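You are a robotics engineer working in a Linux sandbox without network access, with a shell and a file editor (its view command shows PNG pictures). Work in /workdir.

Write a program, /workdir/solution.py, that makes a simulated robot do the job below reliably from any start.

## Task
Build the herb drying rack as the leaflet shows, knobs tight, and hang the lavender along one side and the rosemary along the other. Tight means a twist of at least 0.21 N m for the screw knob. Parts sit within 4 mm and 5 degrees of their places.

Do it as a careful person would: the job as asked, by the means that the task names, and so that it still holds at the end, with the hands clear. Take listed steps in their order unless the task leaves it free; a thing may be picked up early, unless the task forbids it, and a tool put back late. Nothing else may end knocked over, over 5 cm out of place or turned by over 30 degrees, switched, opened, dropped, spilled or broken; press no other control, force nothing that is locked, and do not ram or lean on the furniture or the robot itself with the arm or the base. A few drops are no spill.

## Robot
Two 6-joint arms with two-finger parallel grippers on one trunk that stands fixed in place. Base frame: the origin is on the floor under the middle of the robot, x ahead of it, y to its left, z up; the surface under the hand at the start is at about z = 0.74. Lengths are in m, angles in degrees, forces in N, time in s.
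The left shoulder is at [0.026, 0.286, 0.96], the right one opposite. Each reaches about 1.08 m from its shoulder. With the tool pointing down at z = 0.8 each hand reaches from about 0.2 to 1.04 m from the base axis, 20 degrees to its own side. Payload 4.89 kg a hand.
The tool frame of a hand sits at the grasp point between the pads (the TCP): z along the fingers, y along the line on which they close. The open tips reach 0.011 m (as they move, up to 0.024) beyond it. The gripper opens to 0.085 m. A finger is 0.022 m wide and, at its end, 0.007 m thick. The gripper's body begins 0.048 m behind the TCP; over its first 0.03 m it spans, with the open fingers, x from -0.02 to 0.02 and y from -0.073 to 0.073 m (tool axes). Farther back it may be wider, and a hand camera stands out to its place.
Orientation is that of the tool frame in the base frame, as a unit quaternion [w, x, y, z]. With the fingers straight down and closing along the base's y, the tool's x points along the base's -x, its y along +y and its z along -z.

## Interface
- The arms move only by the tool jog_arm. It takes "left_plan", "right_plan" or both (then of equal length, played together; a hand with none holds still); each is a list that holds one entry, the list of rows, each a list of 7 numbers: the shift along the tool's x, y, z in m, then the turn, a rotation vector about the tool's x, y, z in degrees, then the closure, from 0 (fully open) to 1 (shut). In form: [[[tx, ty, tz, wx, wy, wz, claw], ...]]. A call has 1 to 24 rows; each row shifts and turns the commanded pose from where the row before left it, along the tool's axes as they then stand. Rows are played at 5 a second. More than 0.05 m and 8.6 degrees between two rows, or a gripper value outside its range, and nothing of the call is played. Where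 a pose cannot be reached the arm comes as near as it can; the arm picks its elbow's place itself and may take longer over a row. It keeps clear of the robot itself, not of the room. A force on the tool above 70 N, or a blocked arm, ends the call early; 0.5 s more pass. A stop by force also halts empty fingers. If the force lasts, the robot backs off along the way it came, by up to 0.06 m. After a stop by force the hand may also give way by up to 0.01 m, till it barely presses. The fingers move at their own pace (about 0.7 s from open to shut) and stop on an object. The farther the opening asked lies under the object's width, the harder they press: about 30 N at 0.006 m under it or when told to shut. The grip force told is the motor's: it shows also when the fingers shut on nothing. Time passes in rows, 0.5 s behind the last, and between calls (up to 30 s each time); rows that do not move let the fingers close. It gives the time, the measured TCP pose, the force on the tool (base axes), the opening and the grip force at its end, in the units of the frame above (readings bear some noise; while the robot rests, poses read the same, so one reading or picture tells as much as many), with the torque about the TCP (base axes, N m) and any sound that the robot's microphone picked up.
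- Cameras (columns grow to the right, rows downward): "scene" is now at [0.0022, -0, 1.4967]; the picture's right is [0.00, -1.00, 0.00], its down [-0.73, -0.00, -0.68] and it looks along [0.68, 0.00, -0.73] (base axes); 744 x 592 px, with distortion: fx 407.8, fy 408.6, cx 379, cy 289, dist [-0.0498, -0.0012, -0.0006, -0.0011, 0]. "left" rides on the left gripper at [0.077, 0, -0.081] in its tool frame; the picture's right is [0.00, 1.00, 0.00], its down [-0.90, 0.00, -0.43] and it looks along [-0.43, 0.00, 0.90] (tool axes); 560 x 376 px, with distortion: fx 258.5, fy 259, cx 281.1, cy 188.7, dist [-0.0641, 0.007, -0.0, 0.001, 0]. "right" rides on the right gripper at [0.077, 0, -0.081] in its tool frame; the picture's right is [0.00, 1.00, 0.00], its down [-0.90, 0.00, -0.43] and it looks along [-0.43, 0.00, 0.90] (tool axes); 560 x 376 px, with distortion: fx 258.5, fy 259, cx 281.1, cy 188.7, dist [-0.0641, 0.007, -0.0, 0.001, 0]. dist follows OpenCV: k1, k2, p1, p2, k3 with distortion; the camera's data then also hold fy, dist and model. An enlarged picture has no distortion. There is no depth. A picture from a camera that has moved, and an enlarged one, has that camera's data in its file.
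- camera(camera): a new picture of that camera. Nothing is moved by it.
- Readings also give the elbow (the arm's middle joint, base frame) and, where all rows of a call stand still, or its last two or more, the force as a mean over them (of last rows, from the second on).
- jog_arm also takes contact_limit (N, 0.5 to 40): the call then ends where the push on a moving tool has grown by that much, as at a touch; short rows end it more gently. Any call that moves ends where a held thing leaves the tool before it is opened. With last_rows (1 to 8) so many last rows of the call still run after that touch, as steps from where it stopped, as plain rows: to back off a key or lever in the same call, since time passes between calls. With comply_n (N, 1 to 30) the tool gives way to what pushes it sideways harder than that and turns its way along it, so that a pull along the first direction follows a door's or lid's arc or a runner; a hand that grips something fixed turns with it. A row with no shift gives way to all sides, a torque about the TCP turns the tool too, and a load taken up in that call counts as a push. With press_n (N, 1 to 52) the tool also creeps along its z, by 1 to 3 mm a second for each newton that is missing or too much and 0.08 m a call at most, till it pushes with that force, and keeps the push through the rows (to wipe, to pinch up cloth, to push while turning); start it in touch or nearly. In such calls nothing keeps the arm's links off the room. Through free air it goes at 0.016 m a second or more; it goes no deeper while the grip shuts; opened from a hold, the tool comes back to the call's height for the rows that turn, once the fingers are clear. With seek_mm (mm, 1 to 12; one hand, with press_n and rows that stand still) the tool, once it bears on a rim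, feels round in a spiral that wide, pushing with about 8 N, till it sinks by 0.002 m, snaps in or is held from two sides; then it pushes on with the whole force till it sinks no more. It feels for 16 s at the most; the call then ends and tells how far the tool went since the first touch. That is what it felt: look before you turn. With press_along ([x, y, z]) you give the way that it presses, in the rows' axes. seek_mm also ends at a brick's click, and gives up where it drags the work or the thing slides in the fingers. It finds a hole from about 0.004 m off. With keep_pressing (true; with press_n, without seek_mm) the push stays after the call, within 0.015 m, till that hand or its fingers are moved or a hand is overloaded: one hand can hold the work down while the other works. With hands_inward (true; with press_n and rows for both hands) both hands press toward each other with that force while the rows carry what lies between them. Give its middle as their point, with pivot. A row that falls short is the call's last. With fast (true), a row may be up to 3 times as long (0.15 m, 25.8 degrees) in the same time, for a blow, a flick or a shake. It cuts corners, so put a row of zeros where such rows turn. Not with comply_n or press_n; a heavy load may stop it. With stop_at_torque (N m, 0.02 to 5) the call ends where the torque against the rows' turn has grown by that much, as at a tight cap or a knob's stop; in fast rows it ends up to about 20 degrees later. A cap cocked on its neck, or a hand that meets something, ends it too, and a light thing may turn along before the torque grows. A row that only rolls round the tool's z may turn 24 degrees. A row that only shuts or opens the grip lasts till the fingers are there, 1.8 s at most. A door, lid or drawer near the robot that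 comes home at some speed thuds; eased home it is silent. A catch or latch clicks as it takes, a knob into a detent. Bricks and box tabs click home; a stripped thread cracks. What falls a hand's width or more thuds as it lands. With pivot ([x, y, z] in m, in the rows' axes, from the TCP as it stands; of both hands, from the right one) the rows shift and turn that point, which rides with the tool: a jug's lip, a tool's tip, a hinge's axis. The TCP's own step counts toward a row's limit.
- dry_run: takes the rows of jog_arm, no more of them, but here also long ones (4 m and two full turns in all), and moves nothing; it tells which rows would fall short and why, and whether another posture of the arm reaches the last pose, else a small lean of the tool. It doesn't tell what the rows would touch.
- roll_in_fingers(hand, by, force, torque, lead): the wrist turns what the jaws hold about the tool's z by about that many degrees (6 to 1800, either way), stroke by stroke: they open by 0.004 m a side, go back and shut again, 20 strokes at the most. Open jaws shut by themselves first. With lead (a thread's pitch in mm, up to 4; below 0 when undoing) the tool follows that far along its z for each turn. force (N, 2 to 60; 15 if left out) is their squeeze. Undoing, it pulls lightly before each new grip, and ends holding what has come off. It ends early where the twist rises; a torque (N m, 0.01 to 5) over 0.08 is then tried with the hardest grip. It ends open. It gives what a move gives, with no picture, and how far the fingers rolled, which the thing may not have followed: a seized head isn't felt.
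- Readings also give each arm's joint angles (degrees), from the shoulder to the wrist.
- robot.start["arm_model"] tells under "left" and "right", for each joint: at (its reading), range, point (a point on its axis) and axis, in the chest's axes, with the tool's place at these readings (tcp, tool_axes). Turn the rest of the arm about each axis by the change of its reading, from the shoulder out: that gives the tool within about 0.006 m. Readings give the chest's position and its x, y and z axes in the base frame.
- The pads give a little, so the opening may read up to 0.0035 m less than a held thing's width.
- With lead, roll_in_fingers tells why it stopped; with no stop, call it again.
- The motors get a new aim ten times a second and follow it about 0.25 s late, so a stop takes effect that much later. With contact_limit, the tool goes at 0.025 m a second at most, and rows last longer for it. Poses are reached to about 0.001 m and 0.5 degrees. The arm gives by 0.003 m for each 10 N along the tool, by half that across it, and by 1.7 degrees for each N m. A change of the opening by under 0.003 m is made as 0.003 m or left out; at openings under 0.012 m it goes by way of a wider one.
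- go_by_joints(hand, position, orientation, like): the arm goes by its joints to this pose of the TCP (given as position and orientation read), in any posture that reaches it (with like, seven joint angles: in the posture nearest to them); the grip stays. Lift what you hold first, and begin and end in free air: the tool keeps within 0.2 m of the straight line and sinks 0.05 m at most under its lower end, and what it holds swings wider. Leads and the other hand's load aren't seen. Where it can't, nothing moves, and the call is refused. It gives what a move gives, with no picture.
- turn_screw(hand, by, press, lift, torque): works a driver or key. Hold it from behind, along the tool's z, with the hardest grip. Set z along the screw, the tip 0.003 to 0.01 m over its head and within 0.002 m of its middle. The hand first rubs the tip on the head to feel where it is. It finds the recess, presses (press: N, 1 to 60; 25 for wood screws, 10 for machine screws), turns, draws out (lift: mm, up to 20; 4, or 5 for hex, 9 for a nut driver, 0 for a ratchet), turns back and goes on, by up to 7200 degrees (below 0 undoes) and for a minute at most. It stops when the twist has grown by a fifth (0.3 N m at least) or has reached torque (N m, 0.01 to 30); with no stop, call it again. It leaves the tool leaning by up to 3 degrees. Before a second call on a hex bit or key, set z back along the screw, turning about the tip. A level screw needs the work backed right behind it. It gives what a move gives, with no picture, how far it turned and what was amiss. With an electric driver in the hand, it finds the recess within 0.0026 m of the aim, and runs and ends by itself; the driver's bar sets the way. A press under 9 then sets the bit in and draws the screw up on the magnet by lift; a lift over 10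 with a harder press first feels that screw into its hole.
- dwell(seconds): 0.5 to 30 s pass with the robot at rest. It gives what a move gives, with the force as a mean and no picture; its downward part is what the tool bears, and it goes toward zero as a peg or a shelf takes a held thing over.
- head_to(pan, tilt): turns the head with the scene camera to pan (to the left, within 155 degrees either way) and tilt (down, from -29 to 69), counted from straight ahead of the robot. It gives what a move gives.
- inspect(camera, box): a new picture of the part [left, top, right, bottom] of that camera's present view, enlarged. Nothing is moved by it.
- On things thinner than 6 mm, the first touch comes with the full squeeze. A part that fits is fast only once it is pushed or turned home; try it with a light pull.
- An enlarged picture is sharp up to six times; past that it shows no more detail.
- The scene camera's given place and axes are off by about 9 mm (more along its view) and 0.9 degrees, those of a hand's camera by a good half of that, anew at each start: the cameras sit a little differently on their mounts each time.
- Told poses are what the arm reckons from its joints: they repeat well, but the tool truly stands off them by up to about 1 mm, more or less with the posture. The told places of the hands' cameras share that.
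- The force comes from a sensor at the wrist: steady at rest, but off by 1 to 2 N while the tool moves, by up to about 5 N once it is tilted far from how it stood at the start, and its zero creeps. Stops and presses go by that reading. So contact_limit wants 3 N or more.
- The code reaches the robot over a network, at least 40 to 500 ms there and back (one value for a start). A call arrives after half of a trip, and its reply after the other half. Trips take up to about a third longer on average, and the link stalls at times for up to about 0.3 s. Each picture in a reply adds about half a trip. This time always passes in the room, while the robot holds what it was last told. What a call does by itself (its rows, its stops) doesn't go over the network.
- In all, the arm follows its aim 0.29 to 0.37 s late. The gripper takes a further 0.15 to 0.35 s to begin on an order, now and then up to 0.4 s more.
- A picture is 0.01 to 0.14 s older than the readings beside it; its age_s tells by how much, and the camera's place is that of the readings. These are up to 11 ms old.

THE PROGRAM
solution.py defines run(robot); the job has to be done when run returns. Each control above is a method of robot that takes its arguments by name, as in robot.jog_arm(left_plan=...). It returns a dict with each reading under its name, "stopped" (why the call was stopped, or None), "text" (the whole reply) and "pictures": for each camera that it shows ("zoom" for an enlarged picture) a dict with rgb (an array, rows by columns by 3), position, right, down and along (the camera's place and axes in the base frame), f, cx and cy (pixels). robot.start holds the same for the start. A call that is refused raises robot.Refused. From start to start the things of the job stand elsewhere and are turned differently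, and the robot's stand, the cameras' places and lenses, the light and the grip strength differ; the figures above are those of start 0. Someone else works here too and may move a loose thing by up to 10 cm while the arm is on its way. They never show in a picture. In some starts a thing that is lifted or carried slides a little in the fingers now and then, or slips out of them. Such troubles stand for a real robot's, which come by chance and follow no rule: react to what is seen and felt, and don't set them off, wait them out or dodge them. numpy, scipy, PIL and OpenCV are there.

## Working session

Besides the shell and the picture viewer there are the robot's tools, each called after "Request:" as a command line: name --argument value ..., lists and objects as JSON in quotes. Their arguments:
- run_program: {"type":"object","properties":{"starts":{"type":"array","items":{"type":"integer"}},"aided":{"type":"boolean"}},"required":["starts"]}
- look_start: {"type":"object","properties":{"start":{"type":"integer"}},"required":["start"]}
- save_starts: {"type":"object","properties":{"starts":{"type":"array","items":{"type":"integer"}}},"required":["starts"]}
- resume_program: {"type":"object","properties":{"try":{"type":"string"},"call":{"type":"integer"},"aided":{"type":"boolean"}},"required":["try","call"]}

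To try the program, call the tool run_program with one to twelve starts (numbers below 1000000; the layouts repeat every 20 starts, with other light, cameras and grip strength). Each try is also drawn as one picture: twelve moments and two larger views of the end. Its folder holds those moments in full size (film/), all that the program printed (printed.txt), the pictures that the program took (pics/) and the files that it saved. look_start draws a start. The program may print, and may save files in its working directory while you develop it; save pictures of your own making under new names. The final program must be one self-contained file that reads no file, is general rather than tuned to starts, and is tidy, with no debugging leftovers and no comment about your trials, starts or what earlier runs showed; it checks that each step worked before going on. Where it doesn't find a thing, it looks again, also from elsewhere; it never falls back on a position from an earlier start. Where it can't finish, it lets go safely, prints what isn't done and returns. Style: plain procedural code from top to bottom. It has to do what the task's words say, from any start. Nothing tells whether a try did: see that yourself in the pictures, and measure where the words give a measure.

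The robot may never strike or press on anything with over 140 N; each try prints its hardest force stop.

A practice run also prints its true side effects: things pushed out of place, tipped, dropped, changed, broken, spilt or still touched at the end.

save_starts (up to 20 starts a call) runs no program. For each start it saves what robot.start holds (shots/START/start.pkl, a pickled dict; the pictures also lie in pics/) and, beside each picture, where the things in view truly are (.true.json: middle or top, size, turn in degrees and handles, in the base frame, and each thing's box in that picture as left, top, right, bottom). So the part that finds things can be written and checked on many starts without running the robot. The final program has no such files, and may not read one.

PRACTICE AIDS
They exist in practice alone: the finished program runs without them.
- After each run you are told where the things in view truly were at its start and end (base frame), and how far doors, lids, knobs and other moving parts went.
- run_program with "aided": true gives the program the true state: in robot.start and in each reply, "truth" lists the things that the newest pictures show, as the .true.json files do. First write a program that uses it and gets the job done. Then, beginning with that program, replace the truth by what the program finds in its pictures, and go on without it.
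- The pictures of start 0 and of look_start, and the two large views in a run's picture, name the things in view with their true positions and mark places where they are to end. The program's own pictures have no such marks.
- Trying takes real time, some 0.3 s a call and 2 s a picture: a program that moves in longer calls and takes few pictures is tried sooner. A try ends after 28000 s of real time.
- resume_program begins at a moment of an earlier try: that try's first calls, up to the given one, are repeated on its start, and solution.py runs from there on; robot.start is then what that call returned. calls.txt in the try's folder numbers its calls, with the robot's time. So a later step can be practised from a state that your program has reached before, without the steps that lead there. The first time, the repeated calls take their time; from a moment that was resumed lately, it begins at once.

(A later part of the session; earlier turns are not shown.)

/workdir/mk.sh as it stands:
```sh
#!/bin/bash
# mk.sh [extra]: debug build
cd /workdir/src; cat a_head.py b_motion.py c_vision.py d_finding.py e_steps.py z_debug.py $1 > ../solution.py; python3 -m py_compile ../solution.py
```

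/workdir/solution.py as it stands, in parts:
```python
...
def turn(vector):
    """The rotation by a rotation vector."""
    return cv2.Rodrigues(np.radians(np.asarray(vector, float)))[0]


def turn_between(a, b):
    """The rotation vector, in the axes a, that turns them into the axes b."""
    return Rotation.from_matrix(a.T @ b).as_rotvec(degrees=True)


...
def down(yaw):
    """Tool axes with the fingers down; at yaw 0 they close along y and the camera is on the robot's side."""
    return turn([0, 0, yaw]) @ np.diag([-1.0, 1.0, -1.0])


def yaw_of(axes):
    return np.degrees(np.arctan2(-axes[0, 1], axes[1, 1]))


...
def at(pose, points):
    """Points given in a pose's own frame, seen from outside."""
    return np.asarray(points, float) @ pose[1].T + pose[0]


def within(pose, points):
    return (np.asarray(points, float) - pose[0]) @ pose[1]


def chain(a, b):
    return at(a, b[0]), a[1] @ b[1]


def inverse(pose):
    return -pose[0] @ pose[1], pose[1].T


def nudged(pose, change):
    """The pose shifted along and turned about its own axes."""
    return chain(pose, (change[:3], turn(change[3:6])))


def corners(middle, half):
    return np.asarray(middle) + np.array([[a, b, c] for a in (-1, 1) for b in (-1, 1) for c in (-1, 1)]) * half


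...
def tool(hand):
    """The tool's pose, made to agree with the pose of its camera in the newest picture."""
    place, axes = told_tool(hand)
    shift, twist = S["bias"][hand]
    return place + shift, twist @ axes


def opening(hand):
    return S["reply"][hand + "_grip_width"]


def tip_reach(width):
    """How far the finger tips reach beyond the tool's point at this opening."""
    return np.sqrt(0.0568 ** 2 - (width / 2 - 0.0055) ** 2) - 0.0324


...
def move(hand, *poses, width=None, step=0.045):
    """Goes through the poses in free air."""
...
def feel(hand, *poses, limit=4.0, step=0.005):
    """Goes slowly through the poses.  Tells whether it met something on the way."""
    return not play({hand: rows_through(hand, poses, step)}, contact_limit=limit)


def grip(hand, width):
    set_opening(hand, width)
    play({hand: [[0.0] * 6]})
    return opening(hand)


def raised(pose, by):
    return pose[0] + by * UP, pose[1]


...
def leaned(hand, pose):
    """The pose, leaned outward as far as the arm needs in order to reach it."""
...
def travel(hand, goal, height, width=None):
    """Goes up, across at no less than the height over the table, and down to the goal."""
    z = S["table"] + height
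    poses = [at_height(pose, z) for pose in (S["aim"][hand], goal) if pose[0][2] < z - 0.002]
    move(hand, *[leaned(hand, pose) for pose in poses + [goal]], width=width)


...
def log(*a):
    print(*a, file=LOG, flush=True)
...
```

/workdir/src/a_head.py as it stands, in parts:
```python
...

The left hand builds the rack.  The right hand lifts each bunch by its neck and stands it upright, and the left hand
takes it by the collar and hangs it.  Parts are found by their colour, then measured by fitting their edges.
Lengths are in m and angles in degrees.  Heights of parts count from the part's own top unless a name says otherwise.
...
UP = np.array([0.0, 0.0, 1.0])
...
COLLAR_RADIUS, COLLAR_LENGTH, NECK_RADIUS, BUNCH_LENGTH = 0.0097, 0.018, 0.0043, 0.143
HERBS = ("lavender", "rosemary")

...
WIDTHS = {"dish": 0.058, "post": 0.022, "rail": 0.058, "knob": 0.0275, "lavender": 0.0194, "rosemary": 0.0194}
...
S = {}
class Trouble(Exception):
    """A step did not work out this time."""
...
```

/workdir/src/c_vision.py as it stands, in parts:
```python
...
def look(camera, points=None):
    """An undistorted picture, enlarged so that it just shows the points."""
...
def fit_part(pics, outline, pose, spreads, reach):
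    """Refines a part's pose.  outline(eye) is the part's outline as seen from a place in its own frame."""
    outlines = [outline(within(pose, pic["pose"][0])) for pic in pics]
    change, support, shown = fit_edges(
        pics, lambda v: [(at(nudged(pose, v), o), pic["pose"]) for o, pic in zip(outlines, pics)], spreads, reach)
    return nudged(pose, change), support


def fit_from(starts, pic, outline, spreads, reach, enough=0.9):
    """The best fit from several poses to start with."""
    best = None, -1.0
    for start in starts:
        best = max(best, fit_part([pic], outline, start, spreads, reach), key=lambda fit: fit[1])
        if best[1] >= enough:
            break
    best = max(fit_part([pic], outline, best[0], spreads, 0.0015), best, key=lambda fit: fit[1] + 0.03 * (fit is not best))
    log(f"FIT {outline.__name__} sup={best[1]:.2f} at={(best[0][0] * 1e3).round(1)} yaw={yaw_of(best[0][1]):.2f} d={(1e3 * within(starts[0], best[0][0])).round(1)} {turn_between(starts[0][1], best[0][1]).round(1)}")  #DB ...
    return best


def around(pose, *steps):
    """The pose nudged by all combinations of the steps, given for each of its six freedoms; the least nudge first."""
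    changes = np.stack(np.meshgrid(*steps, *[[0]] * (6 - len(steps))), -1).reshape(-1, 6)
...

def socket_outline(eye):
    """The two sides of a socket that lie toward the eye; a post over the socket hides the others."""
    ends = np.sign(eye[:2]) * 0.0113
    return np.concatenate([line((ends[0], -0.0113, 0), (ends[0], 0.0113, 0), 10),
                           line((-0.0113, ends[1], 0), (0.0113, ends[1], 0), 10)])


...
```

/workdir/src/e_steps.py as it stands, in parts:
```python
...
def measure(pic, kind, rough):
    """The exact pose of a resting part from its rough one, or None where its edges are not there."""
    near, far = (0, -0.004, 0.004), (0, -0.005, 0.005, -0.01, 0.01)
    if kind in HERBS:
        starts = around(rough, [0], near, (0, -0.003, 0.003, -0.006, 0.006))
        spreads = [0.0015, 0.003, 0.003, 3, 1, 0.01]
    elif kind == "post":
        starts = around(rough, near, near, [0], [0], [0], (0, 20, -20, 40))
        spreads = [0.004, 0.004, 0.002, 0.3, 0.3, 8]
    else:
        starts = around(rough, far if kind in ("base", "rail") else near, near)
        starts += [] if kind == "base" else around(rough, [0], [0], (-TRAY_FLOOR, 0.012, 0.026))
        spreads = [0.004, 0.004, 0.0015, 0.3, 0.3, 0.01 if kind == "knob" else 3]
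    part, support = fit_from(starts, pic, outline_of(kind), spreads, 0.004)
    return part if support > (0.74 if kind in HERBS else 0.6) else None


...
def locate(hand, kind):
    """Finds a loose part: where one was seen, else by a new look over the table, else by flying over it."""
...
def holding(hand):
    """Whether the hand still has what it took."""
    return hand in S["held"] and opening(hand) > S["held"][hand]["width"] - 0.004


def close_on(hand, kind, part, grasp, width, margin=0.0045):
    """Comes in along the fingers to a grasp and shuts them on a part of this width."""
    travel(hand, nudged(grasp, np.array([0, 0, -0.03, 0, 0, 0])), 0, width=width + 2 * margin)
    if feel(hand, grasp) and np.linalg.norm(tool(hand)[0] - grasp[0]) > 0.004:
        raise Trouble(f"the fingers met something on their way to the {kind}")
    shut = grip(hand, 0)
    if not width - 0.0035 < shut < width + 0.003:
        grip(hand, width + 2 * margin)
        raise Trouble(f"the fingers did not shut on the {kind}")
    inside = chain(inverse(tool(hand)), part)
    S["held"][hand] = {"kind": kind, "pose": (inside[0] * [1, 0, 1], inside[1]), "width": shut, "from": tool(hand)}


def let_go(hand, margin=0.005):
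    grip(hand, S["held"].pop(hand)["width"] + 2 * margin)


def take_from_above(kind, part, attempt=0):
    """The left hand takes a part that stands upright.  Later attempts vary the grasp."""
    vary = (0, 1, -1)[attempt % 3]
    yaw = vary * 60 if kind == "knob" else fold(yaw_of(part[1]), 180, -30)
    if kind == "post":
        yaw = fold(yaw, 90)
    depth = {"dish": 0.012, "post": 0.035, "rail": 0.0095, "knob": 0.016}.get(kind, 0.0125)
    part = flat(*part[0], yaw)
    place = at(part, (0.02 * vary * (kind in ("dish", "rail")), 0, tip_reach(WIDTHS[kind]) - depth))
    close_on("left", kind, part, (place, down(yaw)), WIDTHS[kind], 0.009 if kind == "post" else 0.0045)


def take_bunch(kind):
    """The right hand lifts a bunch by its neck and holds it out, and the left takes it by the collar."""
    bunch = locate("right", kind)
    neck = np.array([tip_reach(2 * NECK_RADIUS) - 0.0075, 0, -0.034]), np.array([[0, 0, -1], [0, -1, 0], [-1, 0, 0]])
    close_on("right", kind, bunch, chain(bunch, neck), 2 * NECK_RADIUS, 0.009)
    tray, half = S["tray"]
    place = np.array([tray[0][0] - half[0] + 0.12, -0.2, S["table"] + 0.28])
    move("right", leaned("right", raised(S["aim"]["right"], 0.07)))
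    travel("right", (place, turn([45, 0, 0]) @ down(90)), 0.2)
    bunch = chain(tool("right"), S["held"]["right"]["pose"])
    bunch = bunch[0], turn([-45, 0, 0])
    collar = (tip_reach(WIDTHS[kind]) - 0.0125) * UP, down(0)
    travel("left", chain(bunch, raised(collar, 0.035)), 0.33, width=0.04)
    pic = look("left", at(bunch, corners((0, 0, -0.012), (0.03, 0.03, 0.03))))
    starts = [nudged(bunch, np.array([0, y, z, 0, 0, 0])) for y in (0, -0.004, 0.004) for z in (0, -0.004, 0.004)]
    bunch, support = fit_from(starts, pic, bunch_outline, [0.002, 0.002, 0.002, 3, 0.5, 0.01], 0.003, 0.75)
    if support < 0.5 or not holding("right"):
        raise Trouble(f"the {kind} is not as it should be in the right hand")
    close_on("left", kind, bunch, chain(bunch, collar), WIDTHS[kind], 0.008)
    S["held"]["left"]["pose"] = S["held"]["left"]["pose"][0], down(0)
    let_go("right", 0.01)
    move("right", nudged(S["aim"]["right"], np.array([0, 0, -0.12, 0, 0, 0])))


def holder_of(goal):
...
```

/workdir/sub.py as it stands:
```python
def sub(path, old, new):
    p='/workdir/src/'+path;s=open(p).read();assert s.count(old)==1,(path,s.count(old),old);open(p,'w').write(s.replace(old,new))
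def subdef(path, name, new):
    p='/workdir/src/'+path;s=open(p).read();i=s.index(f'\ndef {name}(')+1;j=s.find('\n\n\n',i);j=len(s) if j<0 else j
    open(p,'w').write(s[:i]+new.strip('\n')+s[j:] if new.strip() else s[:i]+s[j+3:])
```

```bash
cd /workdir && cat src/z_debug.py src/x_exp.py sub.py; ls runs dev; cat dev/ov.py dev/lib.py
```

```text
import pickle, os, time
LOG = open("log.txt", "w")
np.set_printoptions(suppress=True, linewidth=200)
def log(*a):
    print(*a, file=LOG, flush=True)
def log_move(hand, options):
    r = S["reply"]; p, R = tool(hand)
    extra = [l[:110] for l in r["text"].split("\n") if not l.startswith(("left_", "right_", "time", "chest", "head", "left joints", "right joints"))]
    log(f"  t={r['time']:.0f} {hand[0]} p={(p * 1e3).round(1)} z={np.degrees(R[:2, 2]).round(1)} yaw={yaw_of(R):.1f} F={r[hand + '_wrist_force']} w={r[hand + '_grip_width'] * 1e3:.1f} g={r[hand + '_gripper_force']:.0f}", options or "", extra or "")
def log_pic(pic):
    S["n"] = S.get("n", 0) + 1; pic["n"] = S["n"]
    d = {k: v for k, v in pic.items() if k != "rgb"}
    d["png"] = cv2.imencode(".png", pic["rgb"])[1]; d["table"] = S.get("table")
    pickle.dump(d, open(f"p{S['n']:03d}.pkl", "wb")); log(f"pic {S['n']} {pic['camera']} f={pic['f']:.0f}")
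def log_fit(pics, uvs, good, seen):
    k = 0; out = []
    for pic, uv in zip(pics, uvs):
        out.append((pic["n"], uv[:, 0].astype(np.float32), good[k:k + len(uv)], seen[k:k + len(uv)])); k += len(uv)
    with open("fits.pkl", "ab") as f: pickle.dump(out, f)
def save_state(tag):
    pickle.dump({k: v for k, v in S.items() if k not in ("robot",)}, open(f"state_{tag}.pkl", "wb"))
    log(f"STATE {tag} t={S['reply']['time']}")

def run(robot):
    begin(robot); h = "right"
    pic = survey(); S["tray"] = find_tray(pic); calibrate_on_pads(h); note_parts(pic, HERBS)
    tests = [[(.034, a) for a in (.0100, .0093, .0086, .008)], [(z, a) for z in (.04, .046) for a in (.012, .010, .0085)], [(z, a) for z in (.055, .065) for a in (.016, .013, .011)], [(.022, .0144), (.022, .0130), (.009, .0114)],
             [(.034, a) for a in (.0100, .0093, .0086, .008)], [(z, a) for z in (.04, .046) for a in (.012, .010, .0085)], [(.009, .0104)], [(.009, .0094)]]
    guesses = [(k, g) for k in HERBS for g in sorted(S["seen"][k][:4], key=lambda g: -g[0][1])]
    for test, (kind, guess) in zip(tests, guesses):
        bunch = look_closely(h, kind, guess)
        for n, (z, ask) in enumerate(test):
            g = chain(bunch, (np.array([tip_reach(.01) - 0.0075, 0, -z]), np.array([[0, 0, -1], [0, -1, 0], [-1, 0, 0]])))
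            if not n: move(h, raised(g, .03), width=.03)
            move(h, g); grip(h, ask); log("TEST", kind, z, ask, opening(h), S["reply"]["right_gripper_force"]); grip(h, .03)
        move(h, raised(g, .05))
def sub(path, old, new):
    p='/workdir/src/'+path;s=open(p).read();assert s.count(old)==1,(path,s.count(old),old);open(p,'w').write(s.replace(old,new))
def subdef(path, name, new):
    p='/workdir/src/'+path;s=open(p).read();i=s.index(f'\ndef {name}(')+1;j=s.find('\n\n\n',i);j=len(s) if j<0 else j
    open(p,'w').write(s[:i]+new.strip('\n')+s[j:] if new.strip() else s[:i]+s[j+3:])
dev:
cal.pkl
cls.py
e1.py
e2.py
e3.py
kin.py
lib.py
m1.py
m2.py
m3.py
m4.py
m5.py
m6.py
mlib.py
ov.py
pm.py
t1.py
t2.py
v0.py

runs:
002_start0
003_start0
004_start0
004_start12
005_start0
005_start16
006_start0
006_start16
006_start3
007_start21
007_start26
007_start38
008_start26
008_start38
009_start16
009_start38
"""ov.py run cols n1 n2 ... : montage of pictures with their fits"""
import sys,pickle,cv2,numpy as np,glob,os
d=glob.glob('/workdir/runs/'+sys.argv[1]+'*')[0] if not os.path.isdir(sys.argv[1]) else sys.argv[1];cols=int(sys.argv[2]);fits={}
if os.path.exists(d+'/fits.pkl'):
  with open(d+'/fits.pkl','rb') as f:
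    while True:
        try:
            for n,uv,g,s in pickle.load(f): fits.setdefault(n,[]).append((uv,g,s))
        except EOFError: break
ims=[]
for a in sys.argv[3:]:
    n=int(a.rstrip('r'));p=pickle.load(open(f'{d}/p{n:03d}.pkl','rb'));im=cv2.imdecode(p['png'],1)[...,::-1].copy()
    for uv,g,s in ([] if a.endswith('r') else fits.get(n,[])[-3:]):
        for q,a1,b in zip(uv,g,s):
            if np.abs(q).max()<3000: cv2.circle(im,(int(q[0]*16),int(q[1]*16)),16,(0,255,0) if a1 else (0,0,255) if b else (255,160,0),-1,cv2.LINE_AA,4)
    if im.shape[1]!=560: im=cv2.resize(im,(473,376),interpolation=cv2.INTER_AREA);im=np.pad(im,((0,0),(0,87),(0,0)))
    im=cv2.resize(im,(560,376));cv2.putText(im,str(n),(3,14),0,.5,(0,255,255),1);ims.append(im)
while len(ims)%cols: ims.append(0*ims[0])
cv2.imwrite('/tmp/a.png',np.vstack([np.hstack(ims[i:i+cols]) for i in range(0,len(ims),cols)]))
import pickle,json,cv2,numpy as np,glob,sys,os
G={}
def load(parts='a_head b_motion c_vision d_finding'):
    src=''.join(open(f'/workdir/src/{p}.py').read() for p in parts.split() if os.path.exists(f'/workdir/src/{p}.py'))
    G.update(log=lambda *a:None,log_fit=lambda *a:None,log_pic=lambda *a:None,log_move=lambda *a:None)
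    exec(compile(src,'src','exec'),G); return G
def shot(s,cam):
    st=pickle.load(open(f'/workdir/shots/{s}/start.pkl','rb'));p=st['pictures'][cam]
    K=np.array([[p['f'],0,p['cx']],[0,p.get('fy',p['f']),p['cy']],[0,0,1]]);K2=K.copy();K2[1,1]=p['f']
    rgb=cv2.undistort(p['rgb'],K,np.array(p['dist']),None,K2)
    pose=(np.array(p['position']),np.array([p['right'],p['down'],p['along']]).T)
    return dict(camera=cam,told=pose,pose=pose,rgb=rgb,f=p['f'],middle=np.array([p['cx'],p['cy']])),json.load(open(f'/workdir/shots/{s}/pics/000_{cam}.true.json'))['things']
def logged(run,n):
    d=glob.glob('/workdir/runs/'+run+'*')[0] if not os.path.isdir('/workdir/runs/'+run) else '/workdir/runs/'+run
    p=pickle.load(open(f'{d}/p{n:03d}.pkl','rb'));p['rgb']=cv2.imdecode(p['png'],1);return p
```

View /workdir/start0/pics/000_scene.png

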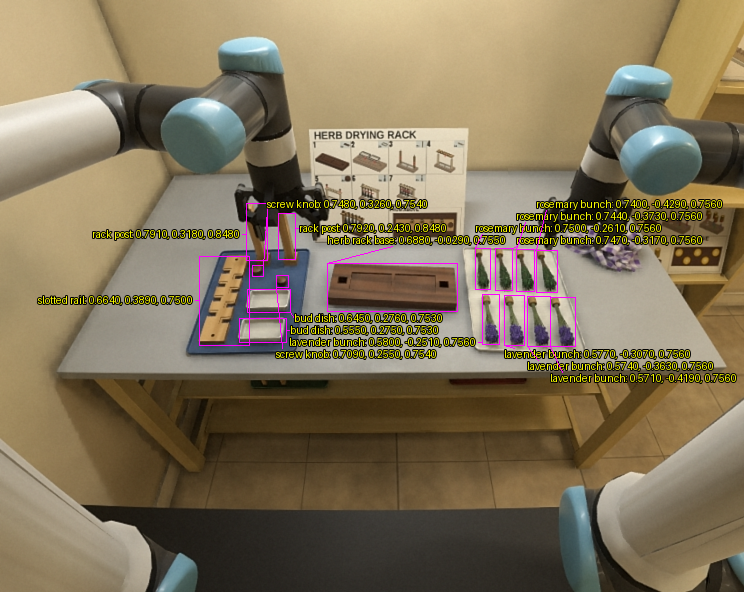

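```bash
cd /workdir && ls runs/009_start38 | head -50; grep -E "TEST" runs/009_start38/log.txt; grep -E "TEST" runs/009_start16/log.txt;  grep -E "TEST" runs/008_start38/log.txt; ls; ls /tmp/*.png
```

```text
calls.txt
film
film.png
fits.pkl
log.txt
p001.pkl
p002.pkl
p003.pkl
p004.pkl
p005.pkl
p006.pkl
p007.pkl
pics
printed.txt
solution.py
TEST lavender 0.034 0.01 0.0092 0.0
TEST lavender 0.034 0.0093 0.0092 1.6
TEST lavender 0.034 0.0086 0.0087 3.7
TEST lavender 0.034 0.008 0.0087 5.2
TEST lavender 0.04 0.012 0.0124 0.1
TEST lavender 0.04 0.01 0.0103 0.1
TEST lavender 0.04 0.0085 0.0097 2.0
TEST lavender 0.046 0.012 0.0124 0.1
TEST lavender 0.046 0.01 0.0103 0.1
TEST lavender 0.046 0.0085 0.0099 4.7
TEST lavender 0.055 0.016 0.0156 0.1
TEST lavender 0.055 0.013 0.0129 39.9
TEST lavender 0.055 0.011 0.0124 2.7
TEST lavender 0.065 0.016 0.0161 0.0
TEST lavender 0.065 0.013 0.0147 5.4
TEST lavender 0.065 0.011 0.0147 11.7
TEST lavender 0.022 0.0144 0.0177 11.9
TEST lavender 0.022 0.013 0.0173 18.5
TEST lavender 0.009 0.0114 0.0161 22.4
TEST lavender 0.034 0.01 0.0097 0.0
TEST lavender 0.034 0.0093 0.0092 0.6
TEST lavender 0.034 0.0086 0.0092 0.8
TEST lavender 0.034 0.008 0.0089 1.7
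TEST lavender 0.04 0.012 0.0116 0.1
TEST lavender 0.04 0.01 0.01 0.2
TEST lavender 0.04 0.0085 0.01 3.1
TEST lavender 0.046 0.012 0.0124 0.0
TEST lavender 0.046 0.01 0.0119 2.2
TEST lavender 0.046 0.0085 0.0116 8.9
TEST lavender 0.055 0.016 0.0157 0.1
TEST lavender 0.055 0.013 0.0143 2.6
TEST lavender 0.055 0.011 0.0143 5.6
TEST lavender 0.065 0.016 0.0175 3.6
TEST lavender 0.065 0.013 0.0175 7.3
TEST lavender 0.065 0.011 0.0173 12.2
TEST lavender 0.022 0.0144 0.0181 6.9
TEST lavender 0.022 0.013 0.0181 9.4
TEST lavender 0.009 0.0114 0.0175 12.7
TEST rosemary 0.034 0.01 0.01 0.0
TEST rosemary 0.034 0.0093 0.01 0.0
TEST rosemary 0.034 0.0086 0.0092 1.7
TEST rosemary 0.034 0.008 0.0089 1.6
TEST rosemary 0.04 0.012 0.0116 0.0
TEST rosemary 0.04 0.01 0.01 0.3
TEST rosemary 0.04 0.0085 0.0097 3.3
TEST rosemary 0.046 0.012 0.0124 0.1
TEST rosemary 0.046 0.01 0.0116 1.4
TEST rosemary 0.046 0.0085 0.0116 4.0
TEST rosemary 0.009 0.0104 0.0175 13.5
TEST rosemary 0.009 0.0094 0.0175 15.0
TEST lavender collar 0.0184
TEST lavender collar 0.0164
TEST lavender collar 0.0144
TEST lavender collar 0.0124
TEST rosemary collar 0
TEST rosemary neck 0.0076
TEST rosemary neck 0.0056
TEST rosemary neck 0.0036
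__pycache__
dev
mk.sh
mont.py
pics
runs
shots
solution.py
src
start0
sub.py
tab.py
/tmp/a.png
/tmp/b.png
/tmp/c.png
```

```bash
cd /workdir && cat > /tmp/ed.py <<'EOF'
import sys; sys.path.insert(0,'/workdir')
from sub import *
sub('a_head.py','lifts each bunch by its neck and stands it upright, and the left hand\ntakes it by the collar and hangs it.','lifts each bunch by the lower end of its collar, and the left hand\ntakes it over by the upper end and hangs it.')
sub('a_head.py','HERBS = ("lavender", "rosemary")','GENTLE_GRIP, COLLAR_HOLD = 0.015, 0.0095\nHERBS = ("lavender", "rosemary")')
sub('e_steps.py','return hand in S["held"] and opening(hand) > S["held"][hand]["width"] - 0.004','return hand in S["held"] and opening(hand) > S["held"][hand]["least"]')
subdef('e_steps.py','close_on','''
def close_on(hand, kind, part, grasp, margin):
    """Comes in along the fingers to a grasp and shuts them on the part; on herbs only gently."""
    width, asked = WIDTHS[kind], GENTLE_GRIP * (kind in HERBS)
    travel(hand, nudged(grasp, np.array([0, 0, -0.025, 0, 0, 0])), 0, width=width + 2 * margin)
    if feel(hand, grasp) and np.linalg.norm(tool(hand)[0] - grasp[0]) > 0.004:
        raise Trouble(f"the fingers met something on their way to the {kind}")
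    least = width - (0.0033 if kind in HERBS else 0.0045)
    if not least < grip(hand, asked) < width + 0.003:
        grip(hand, width + 2 * margin)
        raise Trouble(f"the fingers did not shut on the {kind}")
    inside = chain(inverse(tool(hand)), part)
    S["held"][hand] = {"kind": kind, "pose": (inside[0] * [1, 0, 1], inside[1]), "least": least, "from": tool(hand)}
''')
sub('e_steps.py','grip(hand, S["held"].pop(hand)["width"] + 2 * margin)','grip(hand, WIDTHS[S["held"].pop(hand)["kind"]] + 2 * margin)')
sub('e_steps.py','.get(kind, 0.0125)','.get(kind, COLLAR_HOLD)')
sub('e_steps.py','(place, down(yaw)), WIDTHS[kind], 0.009','(place, down(yaw)), 0.009')
subdef('e_steps.py','take_bunch','''
def take_bunch(kind):
    """The right hand lifts a bunch by the lower end of its collar and holds it out; the left takes the upper end."""
    bunch = locate("right", kind)
    lower_end = np.array([tip_reach(WIDTHS[kind]) - 0.0072, 0, -0.023]), np.array([[0, 0, -1], [0, -1, 0], [-1, 0, 0]])
    close_on("right", kind, bunch, chain(bunch, lower_end), 0.006)
    tray, half = S["tray"]
    place = np.array([tray[0][0] - half[0] + 0.12, -0.2, S["table"] + 0.28])
    move("right", leaned("right", raised(S["aim"]["right"], 0.07)))
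    travel("right", (place, turn([45, 0, 0]) @ down(90)), 0.2)
    bunch = chain(tool("right"), S["held"]["right"]["pose"])
    bunch = bunch[0], turn([-45, 0, 0])
    upper_end = (tip_reach(WIDTHS[kind]) - COLLAR_HOLD) * UP, down(0)
    travel("left", chain(bunch, raised(upper_end, 0.03)), 0.33, width=0.04)
    pic = look("left", at(bunch, corners((0, 0, -0.012), (0.03, 0.03, 0.03))))
    starts = [nudged(bunch, np.array([0, y, z, 0, 0, 0])) for y in (0, -0.004, 0.004) for z in (0, -0.004, 0.004)]
    bunch, support = fit_from(starts, pic, bunch_outline, [0.002, 0.002, 0.002, 3, 0.5, 0.01], 0.003, 0.75)
    if support < 0.4 or not holding("right"):
        raise Trouble(f"the {kind} is not as it should be in the right hand")
    close_on("left", kind, bunch, chain(bunch, upper_end), 0.006)
    S["held"]["left"]["pose"] = S["held"]["left"]["pose"][0], down(0)
    let_go("right", 0.006)
    move("right", nudged(S["aim"]["right"], np.array([0, 0, -0.12, 0, 0, 0])))
''')
subdef('c_vision.py','fit_from','''
def fit_from(starts, pic, outline, spreads, reach, enough=0.9):
    """The best fit from several poses to start with."""
    best = None, -1.0
    for start in starts:
        best = max(best, fit_part([pic], outline, start, spreads, reach), key=lambda fit: fit[1])
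        if best[1] >= enough:
            break
    polished = fit_part([pic], outline, best[0], spreads, 0.0015)
    if polished[1] > best[1] - 0.03:
        best = polished
    log(f"FIT {outline.__name__} sup={best[1]:.2f} at={(best[0][0] * 1e3).round(1)} yaw={yaw_of(best[0][1]):.2f} d={(1e3 * within(starts[0], best[0][0])).round(1)} {turn_between(starts[0][1], best[0][1]).round(1)}")  #DBG
    return best
''')
subdef('c_vision.py','socket_outline','')
EOF
python3 /tmp/ed.py && ./mk.sh && grep -n "socket_outline" solution.py
```

```text
(no output)
```

Request:
run_program --starts '[38,3,21]'

```text
start 38: the program ran to its end; ended at 849 s after 238 calls; force stops 0; side effects: none; picture: runs/010_start38/film.png
truly, at the start (base frame, m): herb rack base middle [0.837, 0.138, 0.755], turned -77.0 degrees; rack post middle [0.893, 0.447, 0.848], turned -90.0 degrees; bud dish middle [0.656, 0.408, 0.753], turned -90.0 degrees; rack post middle [0.893, 0.372, 0.848], turned -90.0 degrees; bud dish middle [0.746, 0.408, 0.753], turned -90.0 degrees; slotted rail middle [0.768, 0.52, 0.75], turned 0.0 degrees; lavender bunch middle [0.671, -0.098, 0.756], turned -88.0 degrees; lavender bunch middle [0.674, -0.154, 0.756], turned -88.0 degrees; lavender bunch middle [0.677, -0.21, 0.756], turned -88.0 degrees; lavender bunch middle [0.68, -0.266, 0.756], turned -88.0 degrees; rosemary bunch middle [0.841, -0.089, 0.756], turned -88.0 degrees; rosemary bunch middle [0.844, -0.145, 0.756], turned -88.0 degrees; rosemary bunch middle [0.847, -0.201, 0.756], turned -88.0 degrees; rosemary bunch middle [0.85, -0.257, 0.756], turned -88.0 degrees; screw knob middle [0.805, 0.422, 0.754], turned 17.0 degrees; screw knob middle [0.85, 0.368,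 0.754], turned 154.0 degrees
truly, at the end (base frame, m): herb rack base middle [0.748, 0.139, 0.755], turned -77.0 degrees; rack post middle [0.776, 0.016, 0.851], turned -79.0 degrees; bud dish middle [0.76, 0.085, 0.774], turned -77.0 degrees; rack post middle [0.72, 0.262, 0.851], turned -79.0 degrees; bud dish middle [0.736, 0.193, 0.774], turned -77.0 degrees; slotted rail middle [0.748, 0.138, 0.938], turned -77.0 degrees; lavender bunch middle [0.771, 0.108, 0.89], turned 35.0 degrees; lavender bunch middle [0.897, 0.107, 0.752], turned -128.0 degrees; lavender bunch middle [0.75, 0.201, 0.89], turned 35.0 degrees; lavender bunch middle [0.761, 0.156, 0.89], turned 35.0 degrees; rosemary bunch middle [0.841, -0.089, 0.756], turned -88.0 degrees; rosemary bunch middle [0.844, -0.145, 0.756], turned -88.0 degrees; rosemary bunch middle [0.847, -0.201, 0.756], turned -88.0 degrees; rosemary bunch middle [0.85, -0.257, 0.756], turned -88.0 degrees; screw knob middle [0.72, 0.262, 0.954], turned -170.0 degrees; screw knob middle [0.776, 0.016, 0.954], turned 121.0 degrees
Trying again: the lavender does not go into its slot.
Trying again: the left hand fell short of its goal.
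Trying again: the lavender does not sit in its place.
Not finished: no loose lavender can be found within reach.

start 3: the program ran to its end; ended at 938 s after 356 calls; force stops 0; side effects: none; picture: runs/010_start3/film.png
truly, at the start (base frame, m): herb rack base middle [0.628, 0.193, 0.755], turned -88.0 degrees; rack post middle [0.743, 0.497, 0.848], turned -90.0 degrees; bud dish middle [0.506, 0.458, 0.753], turned -90.0 degrees; rack post middle [0.743, 0.422, 0.848], turned -90.0 degrees; bud dish middle [0.596, 0.458, 0.753], turned -90.0 degrees; slotted rail middle [0.618, 0.57, 0.75], turned 0.0 degrees; lavender bunch middle [0.531, -0.046, 0.756], turned -93.0 degrees; lavender bunch middle [0.529, -0.102, 0.756], turned -93.0 degrees; lavender bunch middle [0.528, -0.158, 0.756], turned -93.0 degrees; lavender bunch middle [0.526, -0.213, 0.756], turned -93.0 degrees; rosemary bunch middle [0.701, -0.051, 0.756], turned -93.0 degrees; rosemary bunch middle [0.699, -0.107, 0.756], turned -93.0 degrees; rosemary bunch middle [0.698, -0.163, 0.756], turned -93.0 degrees; rosemary bunch middle [0.696, -0.219, 0.756], turned -93.0 degrees; screw knob middle [0.689, 0.504, 0.754], turned 72.0 degrees; screw knob middle [0.675, 0.422, 0.754], turned 90.0 degrees
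truly, at the end (base frame, m): herb rack base middle [0.628, 0.193, 0.755], turned -88.0 degrees; rack post middle [0.624, 0.319, 0.851], turned -90.0 degrees; bud dish middle [0.627, 0.249, 0.774], turned -88.0 degrees; rack post middle [0.631, 0.067, 0.851], turned -90.0 degrees; bud dish middle [0.63, 0.139, 0.774], turned -88.0 degrees; slotted rail middle [0.628, 0.193, 0.938], turned -88.0 degrees; lavender bunch middle [0.646, 0.111, 0.89], turned 24.0 degrees; lavender bunch middle [0.643, 0.207, 0.89], turned 24.0 degrees; lavender bunch middle [0.645, 0.16, 0.89], turned 24.0 degrees; lavender bunch middle [0.642, 0.254, 0.89], turned 25.0 degrees; rosemary bunch middle [0.611, 0.227, 0.89], turned 25.0 degrees; rosemary bunch middle [0.607, 0.276, 0.89], turned 24.0 degrees; rosemary bunch middle [0.611, 0.179, 0.89], turned 24.0 degrees; rosemary bunch middle [0.613, 0.131, 0.89], turned 25.0 degrees; screw knob middle [0.631, 0.067, 0.954], turned 37.0 degrees; screw knob middle [0.624, 0.319, 0.954], turned -94.0 degrees
Trying again: the left hand was stopped: stopped in row 6 (left hand): the held thing left the tool; the commanded pose is now the measured one.
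Trying again: the fingers did not shut on the dish.
Trying again: the left hand was stopped: stopped in row 6 (left hand): the held thing left the tool; the commanded pose is now the measured one.
Trying again: the lavender does not go into its slot.
Trying again: the part slipped out of the fingers.
The rack is built and the herbs are hung.

start 21: the program ran to its end; ended at 477 s after 153 calls; force stops 0; side effects: none; picture: runs/010_start21/film.png
truly, at the start (base frame, m): herb rack base middle [0.618, 0.085, 0.755], turned -160.0 degrees; rack post middle [0.744, 0.424, 0.848], turned -89.0 degrees; bud dish middle [0.508, 0.382, 0.753], turned -89.0 degrees; rack post middle [0.745, 0.349, 0.848], turned -89.0 degrees; bud dish middle [0.598, 0.383, 0.753], turned -89.0 degrees; slotted rail middle [0.618, 0.495, 0.75], turned 1.0 degrees; lavender bunch middle [0.532, -0.151, 0.756], turned -94.0 degrees; lavender bunch middle [0.529, -0.207, 0.756], turned -94.0 degrees; lavender bunch middle [0.526, -0.263, 0.756], turned -94.0 degrees; lavender bunch middle [0.524, -0.319, 0.756], turned -94.0 degrees; rosemary bunch middle [0.701, -0.159, 0.756], turned -94.0 degrees; rosemary bunch middle [0.699, -0.215, 0.756], turned -94.0 degrees; rosemary bunch middle [0.696, -0.271, 0.756], turned -94.0 degrees; rosemary bunch middle [0.693, -0.327, 0.756], turned -94.0 degrees; screw knob middle [0.684, 0.43, 0.754], turned 37.0 degrees; screw knob middle [0.693, 0.36, 0.754], turned 26.0 degrees
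truly, at the end (base frame, m): herb rack base middle [0.617, 0.083, 0.755], turned -160.0 degrees; rack post middle [0.498, 0.041, 0.851], turned -72.0 degrees; bud dish middle [0.668, 0.102, 0.774], turned 19.0 degrees; rack post middle [0.735, 0.125, 0.852], turned -70.0 degrees; bud dish middle [0.565, 0.065, 0.774], turned 20.0 degrees; slotted rail middle [0.617, 0.084, 0.938], turned 20.0 degrees; lavender bunch middle [0.532, -0.151, 0.756], turned -94.0 degrees; lavender bunch middle [0.529, -0.207, 0.756], turned -94.0 degrees; lavender bunch middle [0.526, -0.263, 0.756], turned -94.0 degrees; lavender bunch middle [0.524, -0.319, 0.756], turned -94.0 degrees; rosemary bunch middle [0.701, -0.159, 0.756], turned -94.0 degrees; rosemary bunch middle [0.699, -0.215, 0.756], turned -94.0 degrees; rosemary bunch middle [0.696, -0.271, 0.756], turned -94.0 degrees; rosemary bunch middle [0.693, -0.327, 0.756], turned -94.0 degrees; screw knob middle [0.498, 0.041, 0.954], turned -176.0 degrees; screw knob middle [0.8, 0.136, 0.75], turned 28.0 degrees
Trying again: the knob does not sit in its place.
Trying again: the fingers did not shut on the knob.
Trying again: the left hand fell short of its goal.
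Trying again: the left hand fell short of its goal.
Trying again: the fingers did not shut on the knob.
Trying again: the fingers met something on their way to the knob.
Not finished: a knob could not be put in its place.
```

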